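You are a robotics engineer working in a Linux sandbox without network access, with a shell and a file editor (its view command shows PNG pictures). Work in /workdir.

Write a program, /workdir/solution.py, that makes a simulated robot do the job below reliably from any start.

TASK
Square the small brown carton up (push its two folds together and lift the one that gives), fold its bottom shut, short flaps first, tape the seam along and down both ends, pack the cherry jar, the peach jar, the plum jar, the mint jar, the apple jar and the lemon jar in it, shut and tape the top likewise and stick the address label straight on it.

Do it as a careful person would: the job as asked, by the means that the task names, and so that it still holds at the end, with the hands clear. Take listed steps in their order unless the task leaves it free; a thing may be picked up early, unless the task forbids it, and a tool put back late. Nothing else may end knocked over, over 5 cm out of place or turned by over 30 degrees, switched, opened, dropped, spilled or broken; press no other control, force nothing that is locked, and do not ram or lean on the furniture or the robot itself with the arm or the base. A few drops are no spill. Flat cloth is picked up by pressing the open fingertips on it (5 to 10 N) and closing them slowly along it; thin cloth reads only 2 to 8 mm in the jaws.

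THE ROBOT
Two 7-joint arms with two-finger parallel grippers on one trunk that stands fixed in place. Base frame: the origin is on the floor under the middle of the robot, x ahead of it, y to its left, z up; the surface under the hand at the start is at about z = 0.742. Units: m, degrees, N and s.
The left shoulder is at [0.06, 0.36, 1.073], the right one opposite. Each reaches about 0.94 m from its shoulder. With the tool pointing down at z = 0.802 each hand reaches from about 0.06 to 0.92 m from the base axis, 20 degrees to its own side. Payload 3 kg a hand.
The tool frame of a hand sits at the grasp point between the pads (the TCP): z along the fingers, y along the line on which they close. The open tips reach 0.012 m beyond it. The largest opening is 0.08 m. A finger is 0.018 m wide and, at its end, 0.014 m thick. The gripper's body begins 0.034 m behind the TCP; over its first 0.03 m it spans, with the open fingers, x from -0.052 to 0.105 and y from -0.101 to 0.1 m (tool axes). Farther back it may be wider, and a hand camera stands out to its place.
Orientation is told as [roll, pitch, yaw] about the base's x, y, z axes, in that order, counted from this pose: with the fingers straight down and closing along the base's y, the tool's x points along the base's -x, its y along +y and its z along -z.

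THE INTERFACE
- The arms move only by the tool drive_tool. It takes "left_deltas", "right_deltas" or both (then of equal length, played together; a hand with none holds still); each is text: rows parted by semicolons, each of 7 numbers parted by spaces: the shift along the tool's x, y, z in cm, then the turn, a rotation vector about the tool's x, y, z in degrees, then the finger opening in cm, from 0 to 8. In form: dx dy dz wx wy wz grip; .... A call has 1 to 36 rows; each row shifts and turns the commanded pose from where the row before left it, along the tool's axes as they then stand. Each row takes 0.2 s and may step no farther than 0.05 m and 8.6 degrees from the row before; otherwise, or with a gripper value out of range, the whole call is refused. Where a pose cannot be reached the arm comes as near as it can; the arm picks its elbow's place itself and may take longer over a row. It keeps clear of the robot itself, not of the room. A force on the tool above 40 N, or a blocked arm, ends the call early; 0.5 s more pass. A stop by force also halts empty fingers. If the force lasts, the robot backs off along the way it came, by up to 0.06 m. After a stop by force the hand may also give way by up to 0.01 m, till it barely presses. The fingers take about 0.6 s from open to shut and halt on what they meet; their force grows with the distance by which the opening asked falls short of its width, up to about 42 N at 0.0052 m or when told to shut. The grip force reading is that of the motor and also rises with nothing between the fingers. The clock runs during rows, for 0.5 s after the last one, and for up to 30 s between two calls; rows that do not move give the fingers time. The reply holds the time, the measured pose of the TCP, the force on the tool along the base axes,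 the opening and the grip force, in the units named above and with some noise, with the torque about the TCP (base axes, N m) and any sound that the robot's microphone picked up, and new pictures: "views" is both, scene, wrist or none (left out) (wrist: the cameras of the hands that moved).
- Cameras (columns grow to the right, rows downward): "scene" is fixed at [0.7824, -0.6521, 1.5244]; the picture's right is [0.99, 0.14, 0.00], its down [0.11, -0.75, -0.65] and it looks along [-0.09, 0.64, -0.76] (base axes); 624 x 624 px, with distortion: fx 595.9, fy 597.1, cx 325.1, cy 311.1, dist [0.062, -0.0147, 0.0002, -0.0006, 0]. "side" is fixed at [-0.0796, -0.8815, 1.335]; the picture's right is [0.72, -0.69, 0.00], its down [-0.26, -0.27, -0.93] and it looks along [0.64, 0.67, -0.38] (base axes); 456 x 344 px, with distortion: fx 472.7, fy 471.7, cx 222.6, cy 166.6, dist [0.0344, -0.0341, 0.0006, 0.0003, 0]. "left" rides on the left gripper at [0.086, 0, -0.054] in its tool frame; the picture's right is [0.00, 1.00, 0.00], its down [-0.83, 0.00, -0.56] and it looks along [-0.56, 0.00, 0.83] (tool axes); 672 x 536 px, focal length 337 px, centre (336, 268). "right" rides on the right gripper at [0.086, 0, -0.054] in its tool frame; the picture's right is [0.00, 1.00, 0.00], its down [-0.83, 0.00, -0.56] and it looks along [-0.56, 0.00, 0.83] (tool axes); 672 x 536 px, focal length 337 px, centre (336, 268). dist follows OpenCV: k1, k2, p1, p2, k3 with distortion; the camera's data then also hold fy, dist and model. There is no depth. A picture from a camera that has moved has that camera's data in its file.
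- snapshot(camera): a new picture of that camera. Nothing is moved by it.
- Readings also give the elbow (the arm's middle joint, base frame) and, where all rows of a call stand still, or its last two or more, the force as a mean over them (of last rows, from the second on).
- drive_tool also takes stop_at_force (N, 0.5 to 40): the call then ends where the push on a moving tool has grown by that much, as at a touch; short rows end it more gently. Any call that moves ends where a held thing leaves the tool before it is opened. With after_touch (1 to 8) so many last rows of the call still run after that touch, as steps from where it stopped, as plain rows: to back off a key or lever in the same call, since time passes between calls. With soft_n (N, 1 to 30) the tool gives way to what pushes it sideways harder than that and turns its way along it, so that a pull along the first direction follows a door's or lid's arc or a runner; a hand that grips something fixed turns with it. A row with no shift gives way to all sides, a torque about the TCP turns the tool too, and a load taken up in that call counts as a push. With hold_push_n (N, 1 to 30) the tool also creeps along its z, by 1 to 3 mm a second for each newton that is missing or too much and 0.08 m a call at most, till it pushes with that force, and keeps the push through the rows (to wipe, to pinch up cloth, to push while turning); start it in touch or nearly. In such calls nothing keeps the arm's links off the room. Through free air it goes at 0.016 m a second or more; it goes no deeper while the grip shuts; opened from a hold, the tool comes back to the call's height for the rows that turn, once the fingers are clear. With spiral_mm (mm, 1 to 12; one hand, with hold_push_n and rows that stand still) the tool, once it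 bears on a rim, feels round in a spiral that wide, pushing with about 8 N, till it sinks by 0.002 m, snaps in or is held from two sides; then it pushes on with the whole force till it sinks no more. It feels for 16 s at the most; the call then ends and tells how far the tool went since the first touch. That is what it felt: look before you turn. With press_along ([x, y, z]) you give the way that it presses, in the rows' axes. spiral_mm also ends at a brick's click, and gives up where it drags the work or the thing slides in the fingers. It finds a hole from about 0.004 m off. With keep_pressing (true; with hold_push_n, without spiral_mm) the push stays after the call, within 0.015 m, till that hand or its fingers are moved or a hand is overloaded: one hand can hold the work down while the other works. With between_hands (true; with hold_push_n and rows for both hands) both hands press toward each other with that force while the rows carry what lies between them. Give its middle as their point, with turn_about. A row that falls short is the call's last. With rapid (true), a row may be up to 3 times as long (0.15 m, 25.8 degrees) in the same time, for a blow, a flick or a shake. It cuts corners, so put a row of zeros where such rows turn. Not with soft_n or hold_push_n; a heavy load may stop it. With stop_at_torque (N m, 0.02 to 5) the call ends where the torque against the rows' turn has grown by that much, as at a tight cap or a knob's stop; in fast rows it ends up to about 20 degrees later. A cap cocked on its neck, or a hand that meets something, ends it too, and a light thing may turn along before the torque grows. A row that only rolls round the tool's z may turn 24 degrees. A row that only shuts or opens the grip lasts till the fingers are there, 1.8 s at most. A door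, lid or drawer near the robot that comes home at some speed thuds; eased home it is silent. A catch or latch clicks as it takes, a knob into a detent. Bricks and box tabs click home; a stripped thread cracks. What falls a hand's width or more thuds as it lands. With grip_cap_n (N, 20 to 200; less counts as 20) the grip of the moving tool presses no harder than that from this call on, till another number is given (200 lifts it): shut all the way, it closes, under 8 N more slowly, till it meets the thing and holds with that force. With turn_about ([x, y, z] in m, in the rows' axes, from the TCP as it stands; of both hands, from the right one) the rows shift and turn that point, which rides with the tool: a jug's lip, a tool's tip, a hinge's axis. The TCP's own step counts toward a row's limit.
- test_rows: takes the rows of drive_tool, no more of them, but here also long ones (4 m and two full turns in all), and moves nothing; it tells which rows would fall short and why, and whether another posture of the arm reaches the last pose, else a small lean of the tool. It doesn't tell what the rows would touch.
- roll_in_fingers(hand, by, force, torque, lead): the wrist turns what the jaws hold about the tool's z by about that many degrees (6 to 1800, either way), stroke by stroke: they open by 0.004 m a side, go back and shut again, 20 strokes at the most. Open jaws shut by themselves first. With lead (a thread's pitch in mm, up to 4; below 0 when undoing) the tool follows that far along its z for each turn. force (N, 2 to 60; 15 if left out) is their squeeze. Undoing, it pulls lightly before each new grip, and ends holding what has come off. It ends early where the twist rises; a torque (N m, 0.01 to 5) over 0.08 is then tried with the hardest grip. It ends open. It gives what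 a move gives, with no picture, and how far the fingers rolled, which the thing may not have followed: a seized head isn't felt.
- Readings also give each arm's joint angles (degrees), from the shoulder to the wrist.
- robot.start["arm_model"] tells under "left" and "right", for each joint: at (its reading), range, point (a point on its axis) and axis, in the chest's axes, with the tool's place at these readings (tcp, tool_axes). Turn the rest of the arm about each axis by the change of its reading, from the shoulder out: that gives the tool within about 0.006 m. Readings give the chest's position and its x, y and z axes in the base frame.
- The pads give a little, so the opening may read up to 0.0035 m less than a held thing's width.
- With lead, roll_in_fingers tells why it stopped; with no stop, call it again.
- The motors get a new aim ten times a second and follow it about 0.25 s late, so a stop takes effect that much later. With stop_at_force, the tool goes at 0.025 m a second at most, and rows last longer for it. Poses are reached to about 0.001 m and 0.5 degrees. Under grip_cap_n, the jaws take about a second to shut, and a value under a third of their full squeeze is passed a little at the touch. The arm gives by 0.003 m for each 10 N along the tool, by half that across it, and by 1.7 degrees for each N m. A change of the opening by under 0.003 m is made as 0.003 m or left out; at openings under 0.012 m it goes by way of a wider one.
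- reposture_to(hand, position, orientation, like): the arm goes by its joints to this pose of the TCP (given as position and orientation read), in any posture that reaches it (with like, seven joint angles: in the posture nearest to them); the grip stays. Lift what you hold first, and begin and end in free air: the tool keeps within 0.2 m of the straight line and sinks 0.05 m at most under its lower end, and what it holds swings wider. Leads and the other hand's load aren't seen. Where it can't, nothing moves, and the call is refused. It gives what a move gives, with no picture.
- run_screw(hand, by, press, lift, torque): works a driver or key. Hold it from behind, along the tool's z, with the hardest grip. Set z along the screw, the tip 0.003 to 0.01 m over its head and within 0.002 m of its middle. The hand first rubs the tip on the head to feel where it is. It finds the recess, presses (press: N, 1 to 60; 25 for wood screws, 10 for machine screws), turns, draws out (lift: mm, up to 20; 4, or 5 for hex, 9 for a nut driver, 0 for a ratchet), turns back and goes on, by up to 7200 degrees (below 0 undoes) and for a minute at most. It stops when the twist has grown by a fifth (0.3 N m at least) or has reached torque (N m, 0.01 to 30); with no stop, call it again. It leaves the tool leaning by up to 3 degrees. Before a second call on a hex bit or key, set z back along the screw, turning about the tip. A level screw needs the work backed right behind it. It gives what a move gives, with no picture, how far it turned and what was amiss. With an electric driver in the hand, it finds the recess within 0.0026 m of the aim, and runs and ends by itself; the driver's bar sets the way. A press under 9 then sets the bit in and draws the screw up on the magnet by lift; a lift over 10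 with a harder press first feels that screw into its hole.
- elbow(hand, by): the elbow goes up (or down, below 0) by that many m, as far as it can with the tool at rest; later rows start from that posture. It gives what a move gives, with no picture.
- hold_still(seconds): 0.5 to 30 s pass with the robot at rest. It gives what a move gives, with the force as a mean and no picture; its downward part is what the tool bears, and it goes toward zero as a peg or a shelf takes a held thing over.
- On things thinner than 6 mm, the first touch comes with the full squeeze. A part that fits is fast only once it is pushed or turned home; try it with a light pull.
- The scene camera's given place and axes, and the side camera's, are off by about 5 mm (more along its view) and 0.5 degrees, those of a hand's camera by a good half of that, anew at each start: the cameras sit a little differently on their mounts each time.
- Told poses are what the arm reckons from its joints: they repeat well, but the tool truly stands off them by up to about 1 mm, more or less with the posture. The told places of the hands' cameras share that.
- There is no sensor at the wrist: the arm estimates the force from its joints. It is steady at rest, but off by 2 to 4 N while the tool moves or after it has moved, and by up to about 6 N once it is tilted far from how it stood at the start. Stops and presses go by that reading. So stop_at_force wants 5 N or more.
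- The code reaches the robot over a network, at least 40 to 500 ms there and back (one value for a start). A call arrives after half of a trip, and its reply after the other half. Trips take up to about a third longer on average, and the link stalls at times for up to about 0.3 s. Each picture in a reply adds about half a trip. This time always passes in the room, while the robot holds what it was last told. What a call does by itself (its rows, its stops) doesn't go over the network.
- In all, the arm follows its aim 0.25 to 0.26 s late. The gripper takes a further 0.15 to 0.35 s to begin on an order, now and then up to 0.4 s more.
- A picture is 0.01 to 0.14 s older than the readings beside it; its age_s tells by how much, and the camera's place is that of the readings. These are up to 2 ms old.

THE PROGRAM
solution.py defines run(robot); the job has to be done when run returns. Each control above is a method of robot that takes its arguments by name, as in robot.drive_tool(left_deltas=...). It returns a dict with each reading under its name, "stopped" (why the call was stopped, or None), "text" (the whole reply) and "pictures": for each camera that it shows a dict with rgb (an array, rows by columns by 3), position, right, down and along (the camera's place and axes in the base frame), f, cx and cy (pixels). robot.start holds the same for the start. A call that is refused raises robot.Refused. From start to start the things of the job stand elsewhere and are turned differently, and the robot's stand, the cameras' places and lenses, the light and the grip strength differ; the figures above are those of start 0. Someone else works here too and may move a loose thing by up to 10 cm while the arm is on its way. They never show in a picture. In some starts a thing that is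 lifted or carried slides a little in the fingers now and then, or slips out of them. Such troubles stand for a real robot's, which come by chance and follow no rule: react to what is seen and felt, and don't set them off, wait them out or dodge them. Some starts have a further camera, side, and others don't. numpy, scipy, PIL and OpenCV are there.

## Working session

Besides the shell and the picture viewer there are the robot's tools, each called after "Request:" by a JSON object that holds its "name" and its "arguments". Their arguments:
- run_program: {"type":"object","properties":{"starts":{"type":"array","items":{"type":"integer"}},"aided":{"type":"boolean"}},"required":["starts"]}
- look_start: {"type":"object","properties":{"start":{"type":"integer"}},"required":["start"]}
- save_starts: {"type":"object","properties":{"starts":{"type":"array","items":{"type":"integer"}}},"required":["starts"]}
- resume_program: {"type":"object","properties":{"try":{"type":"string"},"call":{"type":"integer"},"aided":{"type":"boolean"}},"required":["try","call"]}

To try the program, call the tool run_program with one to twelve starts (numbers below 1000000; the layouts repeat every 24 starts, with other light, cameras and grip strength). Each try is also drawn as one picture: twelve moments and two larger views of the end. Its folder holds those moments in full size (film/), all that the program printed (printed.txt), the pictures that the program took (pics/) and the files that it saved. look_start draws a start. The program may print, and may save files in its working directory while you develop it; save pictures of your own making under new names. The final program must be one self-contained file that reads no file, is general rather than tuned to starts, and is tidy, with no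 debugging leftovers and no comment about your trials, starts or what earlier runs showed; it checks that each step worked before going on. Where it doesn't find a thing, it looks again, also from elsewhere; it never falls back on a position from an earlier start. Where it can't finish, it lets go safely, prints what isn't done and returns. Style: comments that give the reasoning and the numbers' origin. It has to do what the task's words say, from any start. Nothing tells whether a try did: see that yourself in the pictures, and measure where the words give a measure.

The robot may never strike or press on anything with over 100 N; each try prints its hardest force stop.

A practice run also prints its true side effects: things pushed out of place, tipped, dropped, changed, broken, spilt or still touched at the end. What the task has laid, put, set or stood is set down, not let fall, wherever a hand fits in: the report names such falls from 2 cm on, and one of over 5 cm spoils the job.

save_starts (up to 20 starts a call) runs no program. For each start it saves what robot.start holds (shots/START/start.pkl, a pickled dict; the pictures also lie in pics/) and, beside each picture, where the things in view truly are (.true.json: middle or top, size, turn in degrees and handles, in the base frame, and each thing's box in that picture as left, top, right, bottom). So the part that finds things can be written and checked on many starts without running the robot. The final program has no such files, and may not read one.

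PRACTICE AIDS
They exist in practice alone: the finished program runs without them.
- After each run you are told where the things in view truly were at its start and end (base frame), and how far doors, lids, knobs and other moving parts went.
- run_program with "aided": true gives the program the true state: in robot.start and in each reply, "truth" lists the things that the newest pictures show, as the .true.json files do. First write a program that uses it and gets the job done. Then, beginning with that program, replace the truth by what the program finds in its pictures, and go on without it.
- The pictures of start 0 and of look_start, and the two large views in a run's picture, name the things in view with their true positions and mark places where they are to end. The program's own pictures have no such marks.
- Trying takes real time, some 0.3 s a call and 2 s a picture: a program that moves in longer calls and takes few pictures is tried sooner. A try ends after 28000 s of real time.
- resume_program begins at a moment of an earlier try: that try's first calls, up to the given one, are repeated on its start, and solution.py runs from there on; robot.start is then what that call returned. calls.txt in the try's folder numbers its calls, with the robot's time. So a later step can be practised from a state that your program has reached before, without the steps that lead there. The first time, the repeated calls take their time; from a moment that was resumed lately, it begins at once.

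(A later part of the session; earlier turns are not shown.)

```bash
cd /workdir; ls; ls runs 2>/dev/null | tail -5; ./L -s 078 "TROUBLE|CRASH|END"; wc src/*
```

```text
C
D
L
__pycache__
crop.py
devtail.py
ed.py
exp.py
fake.py
fk
kin.py
lg
lib0.py
lib1.py
lib2.py
log.txt
mk
mont.py
pics
pre.py
rp
runs
shots
sim.py
solution.py
src
start0
t1.py
t2.py
tr.py
v
vdev.py
vt.py
078_start107
078_start96
078_start97
078_start98
078_start99
# 078_start100
== TROUBLE nothing is felt where the carton should be ['tape:1484', 'lay_strip:1450', 'roll_on_wall:1415', 'press:600']
# 078_start101
== TROUBLE the tape gun cannot be picked up ['tape:1483', 'fetch_gun:1362', 'grip_gun:1352']
# 078_start102
== TROUBLE no room for the mint jar ['square_up:1157', 'clear_the_table:1054', 'carry:1063', 'set_aside:1138', 'free_spot:1087']
# 078_start103
== TROUBLE left hand out of reach, approached as far as the arm can: row 4 (row 4: joint 1, 7 at its end (1 is at the sho ['tape:1485', 'put_gun_back:1381', 'go:559', 'together:583', 'note:556']
# 078_start104
== END OK t 887
# 078_start105
== END OK t 946
# 078_start106
== TROUBLE nothing is felt where the carton should be ['tape:1484', 'lay_strip:1450', 'roll_on_wall:1415', 'press:600']
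# 078_start107
== TROUBLE stopped in row 5 (left hand): the force on the tool passed its limit at 40 N (the readings are from after the  ['tape:1483', 'fetch_gun:1362', 'grip_gun:1345', 'go:559', 'together:583', 'note:556']
# 078_start96
== END OK t 1013
# 078_start97
== TROUBLE the fingers missed the flap ['stand_bottom_up:1215', 'pinch_flap:1258']
# 078_start98
== END OK t 933
# 078_start99
== END OK t 996
  102   415  2900 src/a_base.py
  348  2423 17631 src/b_see.py
  186  1116  9333 src/c_arms.py
  106   859  6201 src/d_room.py
  134  1097  6846 src/e_poses.py
  832  5587 46790 src/f_job.py
 1708 11497 89701 total
```

```bash
cd /workdir; cat src/a_base.py src/c_arms.py
```

```text
"""Squares up a flat carton, tapes it, packs six jars in it, shuts it and labels it.

Units are metres and degrees, finger openings in moves are in cm. All is found with the two hand
cameras; contact is felt as lag, the distance by which a compliant arm stays behind its aim.
"""
import warnings
from contextlib import suppress
from itertools import product

import cv2
import numpy as np
from scipy.optimize import least_squares, linear_sum_assignment
from scipy.spatial.transform import Rotation

warnings.filterwarnings("ignore")  # gimbal lock of level hands, means over hidden pixels

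X, Y, Z = np.eye(3)
HANDS = ("left", "right")
SIDE = {"left": 1, "right": -1}
TABLE = 0.742  # height of the work surface, from the robot's description
TIP = 0.012    # the fingertips reach this far beyond the TCP

# Sizes of the things, as they measure in the pictures.
HALF_L, HALF_W = 0.107, 0.0765  # from the carton's middle to the middle of its walls
WALL_H, FLAP, CARD = 0.09, 0.076, 0.003
JAR_R, JAR_H = 0.023, 0.056
LID_RING = 0.0146               # radius of the coloured ring on a lid
LABEL_L, LABEL_W = 0.114, 0.076
LABEL_Z = TABLE + 0.075         # the label lies on top of its feeder


class Trouble(Exception):
    """A step did not work."""


class Slipped(Trouble):
    """A held thing left the fingers."""


class Cramped(Trouble):
    """There is no room for the hand round a jar."""


def other(hand):
    return HANDS[hand == "left"]


def vec(*values):
    return np.array(values, float)


def sin(angle):
    return np.sin(np.radians(angle))


def cos(angle):
    return np.cos(np.radians(angle))


def norm(v):
    return np.linalg.norm(v, axis=-1)


def turn(axis, angle):
    return Rotation.from_rotvec(np.asarray(axis, float) / norm(axis) * np.radians(angle)).as_matrix()


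DOWN = np.diag([-1.0, 1.0, -1.0])  # the tool's axes at orientation [0, 0, 0]


def down(yaw=0.0, roll=0.0, pitch=0.0):
    """Fingers down and turned by yaw, then leant about the base's x (roll) and y (pitch)."""
    return turn(Y, pitch) @ turn(X, roll) @ turn(Z, yaw) @ DOWN


def box_corners(xs, ys, zs):
    return np.array([(x, y, z) for x in xs for y in ys for z in zs], float)


class Frame:
    """A level frame: a runs along the heading, n to its left, h up."""

    def __init__(self, x, y, heading, z):
        self.origin, self.heading = vec(x, y, z), heading
        self.axes = turn(Z, heading)
        self.along, self.left = self.axes[:, 0], self.axes[:, 1]

    def at(self, a, n, h=0.0):
        return self.origin + self.axes @ vec(a, n, h)

    def world(self, points):
        return self.origin + points @ self.axes.T

    def local(self, points):
        return (points - self.origin) @ self.axes

    def down(self, yaw=0.0, roll=0.0, pitch=0.0):
        return self.axes @ down(yaw, roll, pitch)

    @property
    def pose(self):
        return vec(*self.origin[:2], self.heading)


# ---------------------------------------------------------------- moving

SHOULDER = {"left": vec(0.06, 0.36, 1.073), "right": vec(0.06, -0.36, 1.073)}
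CREEP = 0.002  # a row's step onto something stiff: a touch at 3 cm/s already jolts the arm with 40 N


class Pose:
    """Where a hand is to be: the TCP's place, the tool's axes and the finger opening."""

    def __init__(self, place, axes, grip):
        self.place, self.axes, self.grip = np.array(place, float), axes, grip

    def __add__(self, shift):
        return Pose(self.place + shift, self.axes, self.grip)

    def __sub__(self, shift):
        return self + -shift

    def opened(self, grip):
        return Pose(self.place, self.axes, grip)

    def raised_to(self, z):
        return self + Z * max(z - self.place[2], 0)

    def turned(self, rotation, pivot):
        return Pose(pivot + rotation @ (self.place - pivot), rotation @ self.axes, self.grip)

    def world(self, points):
        return self.place + points @ self.axes.T


def point_at(place, point, axes, grip):
    """The pose that brings a point which rides with the tool to a place."""
    return Pose(place - axes @ point, axes, grip)


def touching(place, normal, axes, grip):
    """The pose in which the fingertips' nearest corners just touch a plane at a place."""
    half = grip / 200
    corners = box_corners((-0.009, 0.009), (-half - 0.014, -half, half, half + 0.014), (TIP,)) @ axes.T
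    heights = corners @ normal
    nearest = np.average(corners, 0, np.exp((heights.min() - heights) / 0.002))
    return Pose(place - nearest - normal * (heights.min() - nearest @ normal), axes, grip)


def hand_parts(grip):
    """The hand as convex parts in tool axes, from the robot's description and its pictures."""
    xs, half = (-0.009, 0.009), grip / 200
    finger = np.vstack([box_corners(xs, (half, half + 0.014), (TIP, 0)),
                        box_corners(xs, (half, half + 0.013, half + 0.026), (-0.02, -0.034))])
    boxes = [((-0.031, 0.031), (-0.05, 0.05), (-0.1, -0.034)), ((-0.022, 0.022), (-0.101, 0.101), (-0.1, -0.034)),
             ((-0.052, -0.028), (-0.016, 0.016), (-0.077, -0.04)),   # a lump opposite the camera
             ((0.079, 0.105), (-0.013, 0.013), (-0.075, -0.049)),    # the camera
             ((0.03, 0.08), (-0.01, 0.01), (-0.085, -0.07)),         # its bracket
             ((-0.045, 0.045), (-0.045, 0.045), (-0.25, -0.1))]      # the wrist
    return [finger, finger * (1, -1, 1)] + [
        box_corners(*(np.linspace(low, high, int((high - low) / 0.02) + 2) for low, high in box)) for box in boxes]


def spare_reach(hand, pose):
    """By the arm's model the wrist lies 0.21 m behind the TCP and 0.088 m aside, up to 0.719 m from the shoulder."""
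    way = (pose.world(-0.21 * Z) - SHOULDER[hand]) @ pose.axes
    return 0.719 - np.hypot(way[2], norm(way[:2]) - 0.088)


def bearing(hand, place):
    away = place - SHOULDER[hand]
    return np.degrees(np.arctan2(away[1], away[0]))


def yaw_of(hand, pose):
    """The yaw of a hand that points about down, within the turn that its last joint allows (-209 to 119)."""
    yaw, middle = np.degrees(np.arctan2(-pose.axes[0, 1], pose.axes[1, 1])), bearing(hand, pose.place) - 45 * SIDE[hand]
    return middle + (yaw - middle + 180) % 360 - 180


class Arms:
    """Drives the hands through poses. Rows chain from the aim, not from the reading, so a push is kept up."""

    def __init__(self, robot):
        self.robot, self.reply = robot, robot.start
        self.aim = {hand: self.reading(hand) for hand in HANDS}
        self.mounts = {hand: np.zeros(6) for hand in HANDS}
        self.sounds = ""

    def reading(self, hand):
        axes = Rotation.from_euler("xyz", self.reply[hand + "_orientation"], degrees=True).as_matrix() @ DOWN
        return Pose(self.reply[hand + "_position"], axes, min(100 * self.opening(hand), 8))

    def opening(self, hand):
        return max(self.reply[hand + "_opening"], 0)

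    def lag(self, hand, point=np.zeros(3)):
        """How far a point of the tool stays from its aim: about 0.5 mm for each newton."""
        return self.reading(hand).world(point) - self.aim[hand].world(point)

    def note(self, reply, hands, expected_stop=False):
        self.reply = reply
        self.sounds += " ".join(line for line in reply["text"].split("\n") if "heard" in line)
        failed = reply["stopped"] or next((line for line in reply["text"].split("\n") if "short by" in line), None)
        for hand in hands if failed else ():
            self.aim[hand] = self.reading(hand).opened(self.aim[hand].grip)
        if failed and not (expected_stop and reply["stopped"]):
            raise (Slipped if "left the tool" in failed else Trouble)(failed)

    def go(self, hand, *poses, **options):
        self.together({hand: poses}, **options)

    def both(self, poses_of, **options):
        self.together({hand: poses_of(hand) for hand in HANDS}, **options)

    def together(self, ways, step=0.04, swing=8.0, wait=0, **options):
        """Straight from pose to pose, at most step and swing a row, then wait rows at rest."""
        stops = {hand: [self.aim[hand]] for hand in ways}
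        for goals in zip(*ways.values()):
            legs = [(hand, stops[hand][-1], goal) for hand, goal in zip(ways, goals)]
            turns = [Rotation.from_matrix(start.axes.T @ goal.axes) for _, start, goal in legs]
            count = max(1, *(norm(goal.place - start.place) / step for _, start, goal in legs),
                        *(np.degrees(rotation.magnitude()) / swing for rotation in turns))
            for share in np.linspace(0, 1, int(np.ceil(count - 1e-6)) + 1)[1:]:
                for (hand, start, goal), rotation in zip(legs, turns):
                    axes = start.axes @ Rotation.from_rotvec(rotation.as_rotvec() * share).as_matrix()
                    stops[hand].append(Pose(start.place + (goal.place - start.place) * share, axes, goal.grip))
        stops = {hand: poses + poses[-1:] * wait for hand, poses in stops.items()}
        for first in range(0, len(next(iter(stops.values()))) - 1, 36):
            rows = {}
            for hand, poses in stops.items():
                part = poses[first:first + 37]
                rows[hand + "_deltas"] = "; ".join(map(self.row, part, part[1:]))
                self.aim[hand] = part[-1]
            self.note(self.robot.drive_tool(**rows, **options), ways, "stop_at_force" in options)
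            if self.reply["stopped"]:
                break

    @staticmethod
    def row(start, goal):
        rotation = Rotation.from_matrix(start.axes.T @ goal.axes).as_rotvec(degrees=True)
        return " ".join(f"{value:.4f}" for value in (*100 * (goal.place - start.place) @ start.axes, *rotation, goal.grip))

    def shift(self, hand, by, **options):
        self.go(hand, self.aim[hand] + by, **options)

    def press(self, hand, direction, lag, point=np.zeros(3)):
        """Moves on till a point of the tool lags by that much. Returns the way to the touch and the aim's whole way."""
        free, gone, behind, touches = self.lag(hand, point), 0, 0, []
        while behind < lag - 0.0004 and len(touches) < 4:  # what gives way to four pushes would only slide off
            if gone > 0.03:
                raise Trouble("nothing is felt where the carton should be")
            gone += lag - behind
            self.shift(hand, direction * (lag - behind), step=CREEP, wait=2)
            behind = (free - self.lag(hand, point)) @ direction
            touches += [gone - behind] * int(behind > 0.0018)  # less may be the joints' friction
        return touches[0], gone

    def set_grip(self, hand, grip, **options):
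        self.go(hand, self.aim[hand].opened(grip), wait=2, **options)

    def repose(self, hand, pose, like=None):
        """Through free air by the joints, into the posture nearest to like; else elbow up."""
        if like is None:
            heading = -SIDE[hand] * bearing(hand, pose.place)
            like = (heading, 15, 0, 115, 0, 52, heading + SIDE[hand] * yaw_of(hand, pose))
        orientation = Rotation.from_matrix(pose.axes @ DOWN).as_euler("xyz", degrees=True)
        self.note(self.robot.reposture_to(hand=hand, position=pose.place.tolist(), orientation=orientation.tolist(),
                                          like=[float(angle) for angle in like]), [hand])
        self.aim[hand] = pose.opened(self.aim[hand].grip)

    def view(self, hand, picture):
        """A picture with both hands and the other forearm blanked out."""
        margin, hiding = box_corners(*[(-0.004, 0.004)] * 3), []
        for each in HANDS:
            pose = self.reading(each)
            parts = hand_parts(pose.grip)[:5 if each == hand else None]  # the rest lies behind its own camera
            hiding += [pose.world((part[:, None] + margin).reshape(-1, 3)) for part in parts]
            if each != hand:
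                joints = (pose.world(-0.21 * Z), self.reply[each + "_elbow"])
                hiding.append(np.vstack([joint + box_corners(*[(-0.07, 0.07)] * 3) for joint in joints]))
        return View(hand, picture, hiding, self.mounts[hand])

    def picture(self, hand):
        return self.robot.snapshot(camera=hand)["pictures"][hand]

    def look(self, *hands):
        return [self.view(hand, self.picture(hand)) for hand in hands]
```

```bash
cd /workdir; cat src/d_room.py src/e_poses.py
```

```text
# ---------------------------------------------------------------- what stands where

TRANSIT = TABLE + 0.19  # the TCP's height on its way: above the upright carton's open flaps
JAR_OPEN = 6.4          # 9 mm to spare on each side of a jar
PARK_GRIP = -0.008      # the TCP over the lid when a jar is set aside,
PACK_GRIP = 0.004       # and when it is packed: the hand's body must stay above the carton's rim


def outside(points, frame, *ranges):
    """The distance of points from a rectangle (ranges of a and n) or a box (also of h) in a frame."""
    local = frame.local(points)[..., :len(ranges)]
    low, high = np.transpose(ranges)
    return norm(np.maximum(0, np.maximum(low - local, local - high)))


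def upright_grip(place, yaw, lean, grip):
    """Leaning about the line on which the fingers close keeps the pads upright on a jar."""
    return Pose(place, turn(Z, yaw) @ down(pitch=-lean), grip)


class Room:
    """The things on the table as last seen, and the room that they leave for the hands."""

    def __init__(self):
        self.jars = {}      # the middles of the lids, for the jars that are yet to be packed
        self.gun = self.label = self.leaflet = None
        self.carton = None  # while it stands open, with its long flaps spread
        self.front = self.right = self.wall = None

    def roofs(self):
        """What a jar can stand under: the label's free end and the spread flaps, whose last 15 mm give way."""
        roofs = [(self.label, (-LABEL_L / 2, 0), (-LABEL_W / 2, LABEL_W / 2), 0.001)]
        return roofs + [(self.carton, (-HALF_L, HALF_L), (-0.14, 0.14), 0.01)] * bool(self.carton)

    def clearance(self, points, but=(), floor=-1.0):
        """The least distance from points to all that stands there. Roofs count as solid down to floor below them."""
        blocks = [(self.gun, (-0.06, 0.06), (-0.012, 0.012), (-1, 0.018)),
                  (self.gun, (0.06, 0.25), (-0.05, 0.08), (-1, 0.028)),
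                  (self.label, (-0.033, 0.086), (-0.06, 0.06), (-1, 0))]  # its feeder
        blocks += [(self.carton, (-0.11, 0.11), (-0.08, 0.08), (-1, FLAP))] * bool(self.carton)
        blocks += [(*roof, (floor, top)) for *roof, top in self.roofs()]
        a, n, h = self.leaflet.local(points).T
        ahead = np.maximum(LEAFLET_SLOPE * h - a, 0) / np.hypot(1, LEAFLET_SLOPE)
        gaps = [self.wall - points[:, 1], np.hypot(ahead, np.maximum(abs(n) - LEAFLET_HALF, 0))]
        gaps += [outside(points, *block) for block in blocks]
        gaps += [np.hypot(np.maximum(norm((points - lid)[:, :2]) - JAR_R, 0), np.maximum(points[:, 2] - lid[2], 0))
                 for name, lid in self.jars.items() if name not in but]
        return np.min(gaps)

    def room_for(self, pose, but=(), floor=-1.0):
        return self.clearance(pose.world(np.vstack(hand_parts(pose.grip))), but, floor)

    def in_carton(self, place):
        return bool(self.carton) and outside(place, self.carton, (-HALF_L, HALF_L), (-HALF_W, HALF_W)) == 0

    def room_on_way(self, name, lid, pose, way_out):
        """For a hand that comes down way_out from a jar, slides in round it, and leaves with it by the same way."""
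        if any(outside(lid + way_out, *roof) < JAR_R + 0.002 for *roof, _ in self.roofs()):
            return 0.0
        gaps = [self.room_for(pose + way_out, [name])]
        for share in (0, 1 / 3, 2 / 3) if way_out.any() else ():
            jar = lid + circle(JAR_R, 12) + (share + 1 / 3) * way_out - 0.01 * Z
            gaps += [self.room_for(pose + share * way_out, [name], -0.012), self.clearance(jar, [name], -0.012)]
        return min(gaps)

    def jar_grip(self, hand, name, lid, heights, leans, slide=0.0):
        """The handiest way to stand round a jar, as (yaw, lean, height, way out), or None."""
        if self.in_carton(lid):  # it slipped in there: the hand fits in as it does for packing
            a, n, _ = self.carton.local(lid)
            yaw = self.carton.heading + (-50 if abs(a) < 0.02 else 0 if a > 0 else 180)
            return (yaw, leans[0], PACK_GRIP + CARD, 0 * Z) if abs(a) < 0.058 and abs(n) < 0.035 else None
        best, best_score = None, -np.inf
        for height, lean, twist in product(heights, leans, np.arange(-105, 196, 7.5)):  # as the last joint allows
            # Beyond 12 mm more room is of no use; then the least twist and lean and the deepest grip win.
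            cost = 2e-5 * abs(twist) + 1e-4 * abs(lean) + 0.2 * height
            if 0.012 - cost < best_score:
                continue
            yaw = bearing(hand, lid) - SIDE[hand] * twist
            pose, way_out = upright_grip(lid + height * Z, yaw, lean, JAR_OPEN), slide * turn(Z, yaw) @ X
            # Close to the robot a hand that leans would line up with its forearm, where the wrist is singular.
            singular = norm((pose.world(-0.21 * Z) - SHOULDER[hand])[:2]) < 0.45 + 0.004 * abs(lean)
            spare = min(spare_reach(hand, each) for each in (pose, pose + way_out, pose.raised_to(TRANSIT) + way_out))
            if spare > 0.007 and not singular:
                free = min(self.room_on_way(name, lid, pose, way_out), spare / 2, 0.012)
                if free > 0.003 and free - cost > best_score:
                    best, best_score = (yaw, lean, height, way_out), free - cost
        return best

    def notice_jars(self, views, middle, reach, ignore=lambda place: False):
        """Takes the jars' places from new pictures, also of those that were moved. Returns the names seen."""
        seen, strays = {}, []
        for group in gather_lids(views, middle, reach):
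            place = lid_place(group)
            known = [name for name, lid in self.jars.items() if norm(lid - place) < 0.015]
            if known:
                seen[known[0]] = place
            elif not ignore(place):
                strays.append(group)
        missing = [name for name in self.jars if name not in seen]
        for name, group in name_jars(strays, missing, self.jars).items():
            if norm(lid_place(group) - self.jars[name]) < 0.13:  # things are moved by 0.1 m at most
                seen[name] = lid_place(group)
        self.jars.update(seen)
        return list(seen)


# ---------------------------------------------------------------- the hands on the carton
# A standing carton's frame has a along the seam, away from the robot, and h = 0 at the long flaps' creases.

BOTTOM_UP = TABLE + FLAP + WALL_H + 0.0005  # it stands on its open top flaps
UPRIGHT = TABLE + WALL_H + 0.0025           # it stands on its shut bottom
PINCH = 0.058                               # a flap is pinched this far from its crease
PINCH_TWIST = 15                            # the hand's slant in the flap's plane, which keeps the wrist off its singularity


def squeeze_poses(flat, angle, push, heights):
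    """Both hands at the folds of the lying carton when it is open by angle, each aimed push into it.

    The left fingers, shut, block the left fold with the edge of their tips. The right hand hooks the
    right fold with one finger and lifts it round the lower end of the right wall.
    """
    # The rising left wall passes under the lump on the left hand, which then backs off and serves as its stop.
    back = max(0, 0.04 - 0.055 * cos(angle) / sin(angle))
    # The hook stays a little below the fold, so that it cannot slip over it.
    lift = 0.15 * (sin(angle) - sin(2)) - np.interp(angle, [20, 60, 90], [0, 0.004, 0.006])
    inward = 0.15 * (1 - cos(angle)) - np.interp(angle, [10, 90], [0, 0.003])
    blocker = flat.down(-90, np.interp(angle, [10, 30], [-4, 0]))  # once upright, its camera clears the tape gun
    return {"left": point_at(flat.at(0, FOLD + back - push, heights["left"]), vec(-0.009, 0, TIP), blocker, 0),
            "right": point_at(flat.at(0, inward + push - FOLD, heights["right"] + lift), vec(0, -0.04, TIP),
                              flat.down(0, 15), 8)}


def shear_pose(box, hand, angle, offset, lean, reach=PINCH):
    """A hand on the long flap of a standing carton whose corners stand at angle, offset along that flap.

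    The flap is bent outward by lean, or the two hands would not get past each other.
    """
    side = SIDE[hand]
    crease = box.at(side * HALF_W * cos(angle) + offset, side * HALF_W * sin(angle))
    return Pose(crease + reach * Z, box.down(pitch=PINCH_TWIST), 0).turned(turn(box.along, -side * lean), crease)


def flap_way(outward, angle):
    """Along a flap from its crease, and out of its outer face. At 0 it is upright, at 90 shut."""
    return Z * cos(angle) - outward * sin(angle), outward * cos(angle) + Z * sin(angle)


def on_flap(crease, outward, angle, distance, axes, grip, face=1):
    along, normal = flap_way(outward, angle)
    return touching(crease + along * distance + face * normal * CARD / 2, face * normal, axes, grip)


def splay_pose(box, hand, angle):
    """Shut fingers on the inner face of a long flap."""
    side = SIDE[hand]
    axes = box.down(-90 * side, -side * np.interp(angle, [-40, 10], [0, 15]))
    return on_flap(box.at(0, side * HALF_W), side * box.left, angle, 0.06, axes, 0, face=-1)


def crease_pose(box, skew, hand, angle):
    """Shut fingers on the outer face of a short flap: the left hand on the far one, the right on the near one."""
    side = SIDE[hand]
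    # Off the middle the pushes would skew the carton, so the hands make room for each other by leaning apart.
    if hand == "left":
        axes = box.down(-180, np.interp(angle, [0, 80], [-18, -8]), np.interp(angle, [0, 70], [0, 17]))
    else:
        axes = box.down(0, np.interp(angle, [0, 80], [10, 8]), np.interp(angle, [0, 70], [-10, -15]))
    crease = box.at(side * HALF_L, 0, -0.0035)  # a card lower than the long flaps' creases
    distance = np.interp(angle, [-20, 20, 100], [0.063, 0.055, 0.047])
    return on_flap(crease, side * turn(Z, -skew) @ box.along, angle, distance, axes, 0)


def fold_pose(box, hand, angle):
    """Open fingers on the outer face of a long flap. A flap that is spread far rides on their sides."""
    side, left = SIDE[hand], hand == "left"
    lean = np.interp(angle, [-88, -65, 0, 80], [20, 30, 30, 40 if left else 42])  # less at first: the camera is low
    outward, steep = side * box.left, max(angle, -lean)
    crease = box.at(-0.025 if left else 0.035, side * HALF_W)
    crease = crease + FLAP * (flap_way(outward, angle)[0] - flap_way(outward, steep)[0])
    axes = box.down(-90 * side, -side * lean)
    return on_flap(crease, outward, steep, np.interp(angle, [-30, 20], [0.062, 0.042 if left else 0.05]), axes, 8)


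def rim_pose(box, a, n, lean):
    """Open fingers on the carton's top, leaning outward. Their pads grip only up to a lean of 12 degrees."""
    side = np.sign(n)
    return touching(box.at(a, n, CARD / 2), Z, box.down(-90 * side, -lean * side), 8)


def clamp_pose(hand, middle, heading, roll, push):
    """A level hand whose open fingertips press flat on a long wall, where their pads grip."""
    side, axes = SIDE[hand], turn(Z, heading) @ turn(Y, roll)
    place = middle + axes @ Y * side * (HALF_W + CARD / 2 + TIP - push)
    return Pose(place, axes @ np.column_stack([-Z, side * X, -side * Y]), 4)


TAIL = 0.053     # the tape runs a little over half way down each end, as the leaflet shows
GUN_HANDLE = 0.022
# The gun is gripped at the front of its handle, 5 cm behind its balance point. A weak grip would let its nose
# sink; so the hand goes deep and leans back till the lump on its body lies on the handle and props it.
GUN_GRIP, GUN_LEAN = vec(0.05, 0, -0.011), turn(Y, 17)


class GunHold:
    """How the gun sits in the left fingers."""

    def __init__(self):
        self.askew = 0.0  # the hand is turned by this much on the handle, in the gun's plane
        self.slid = 0.0   # the gun has slid out by this much toward its nose

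    @property
    def axes(self):
        """The tool's, in the gun's frame."""
        return turn(Z, self.askew) @ down(180) @ GUN_LEAN

    @property
    def roller(self):
        """Its place in the tool's axes."""
        return (GUN_ROLLER - GUN_GRIP + self.slid * X) @ self.axes

    def pose(self, box, a, h, pitch, n=0.0):
        """The hand with the roller at a place. At pitch 90 the gun points down, at more back to the robot."""
        pitch = max(pitch, 74 - self.askew)  # the wrist turns no farther
        nose = box.along * cos(pitch) - Z * sin(pitch)
        gun = np.column_stack([nose, np.cross(box.left, nose), box.left])
        return point_at(box.at(a, n, h), self.roller, gun @ self.axes, 0)


LABEL_BITE = 0.015  # how far the fingertips reach over the label's end
LABEL_N = -0.034    # it goes on the right top flap, beside the seam, as the leaflet shows


def label_pose(tip, heading, slant, grip):
    """The right hand, 37 degrees from level and closing up and down, with its fingertips at a place.

    slant turns the fingers to the right in the plane in which they pinch.
    """
    return point_at(tip, TIP * Z, turn(Z, heading) @ down(90, 0, 37 - 90) @ turn(Y, slant), grip)
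```

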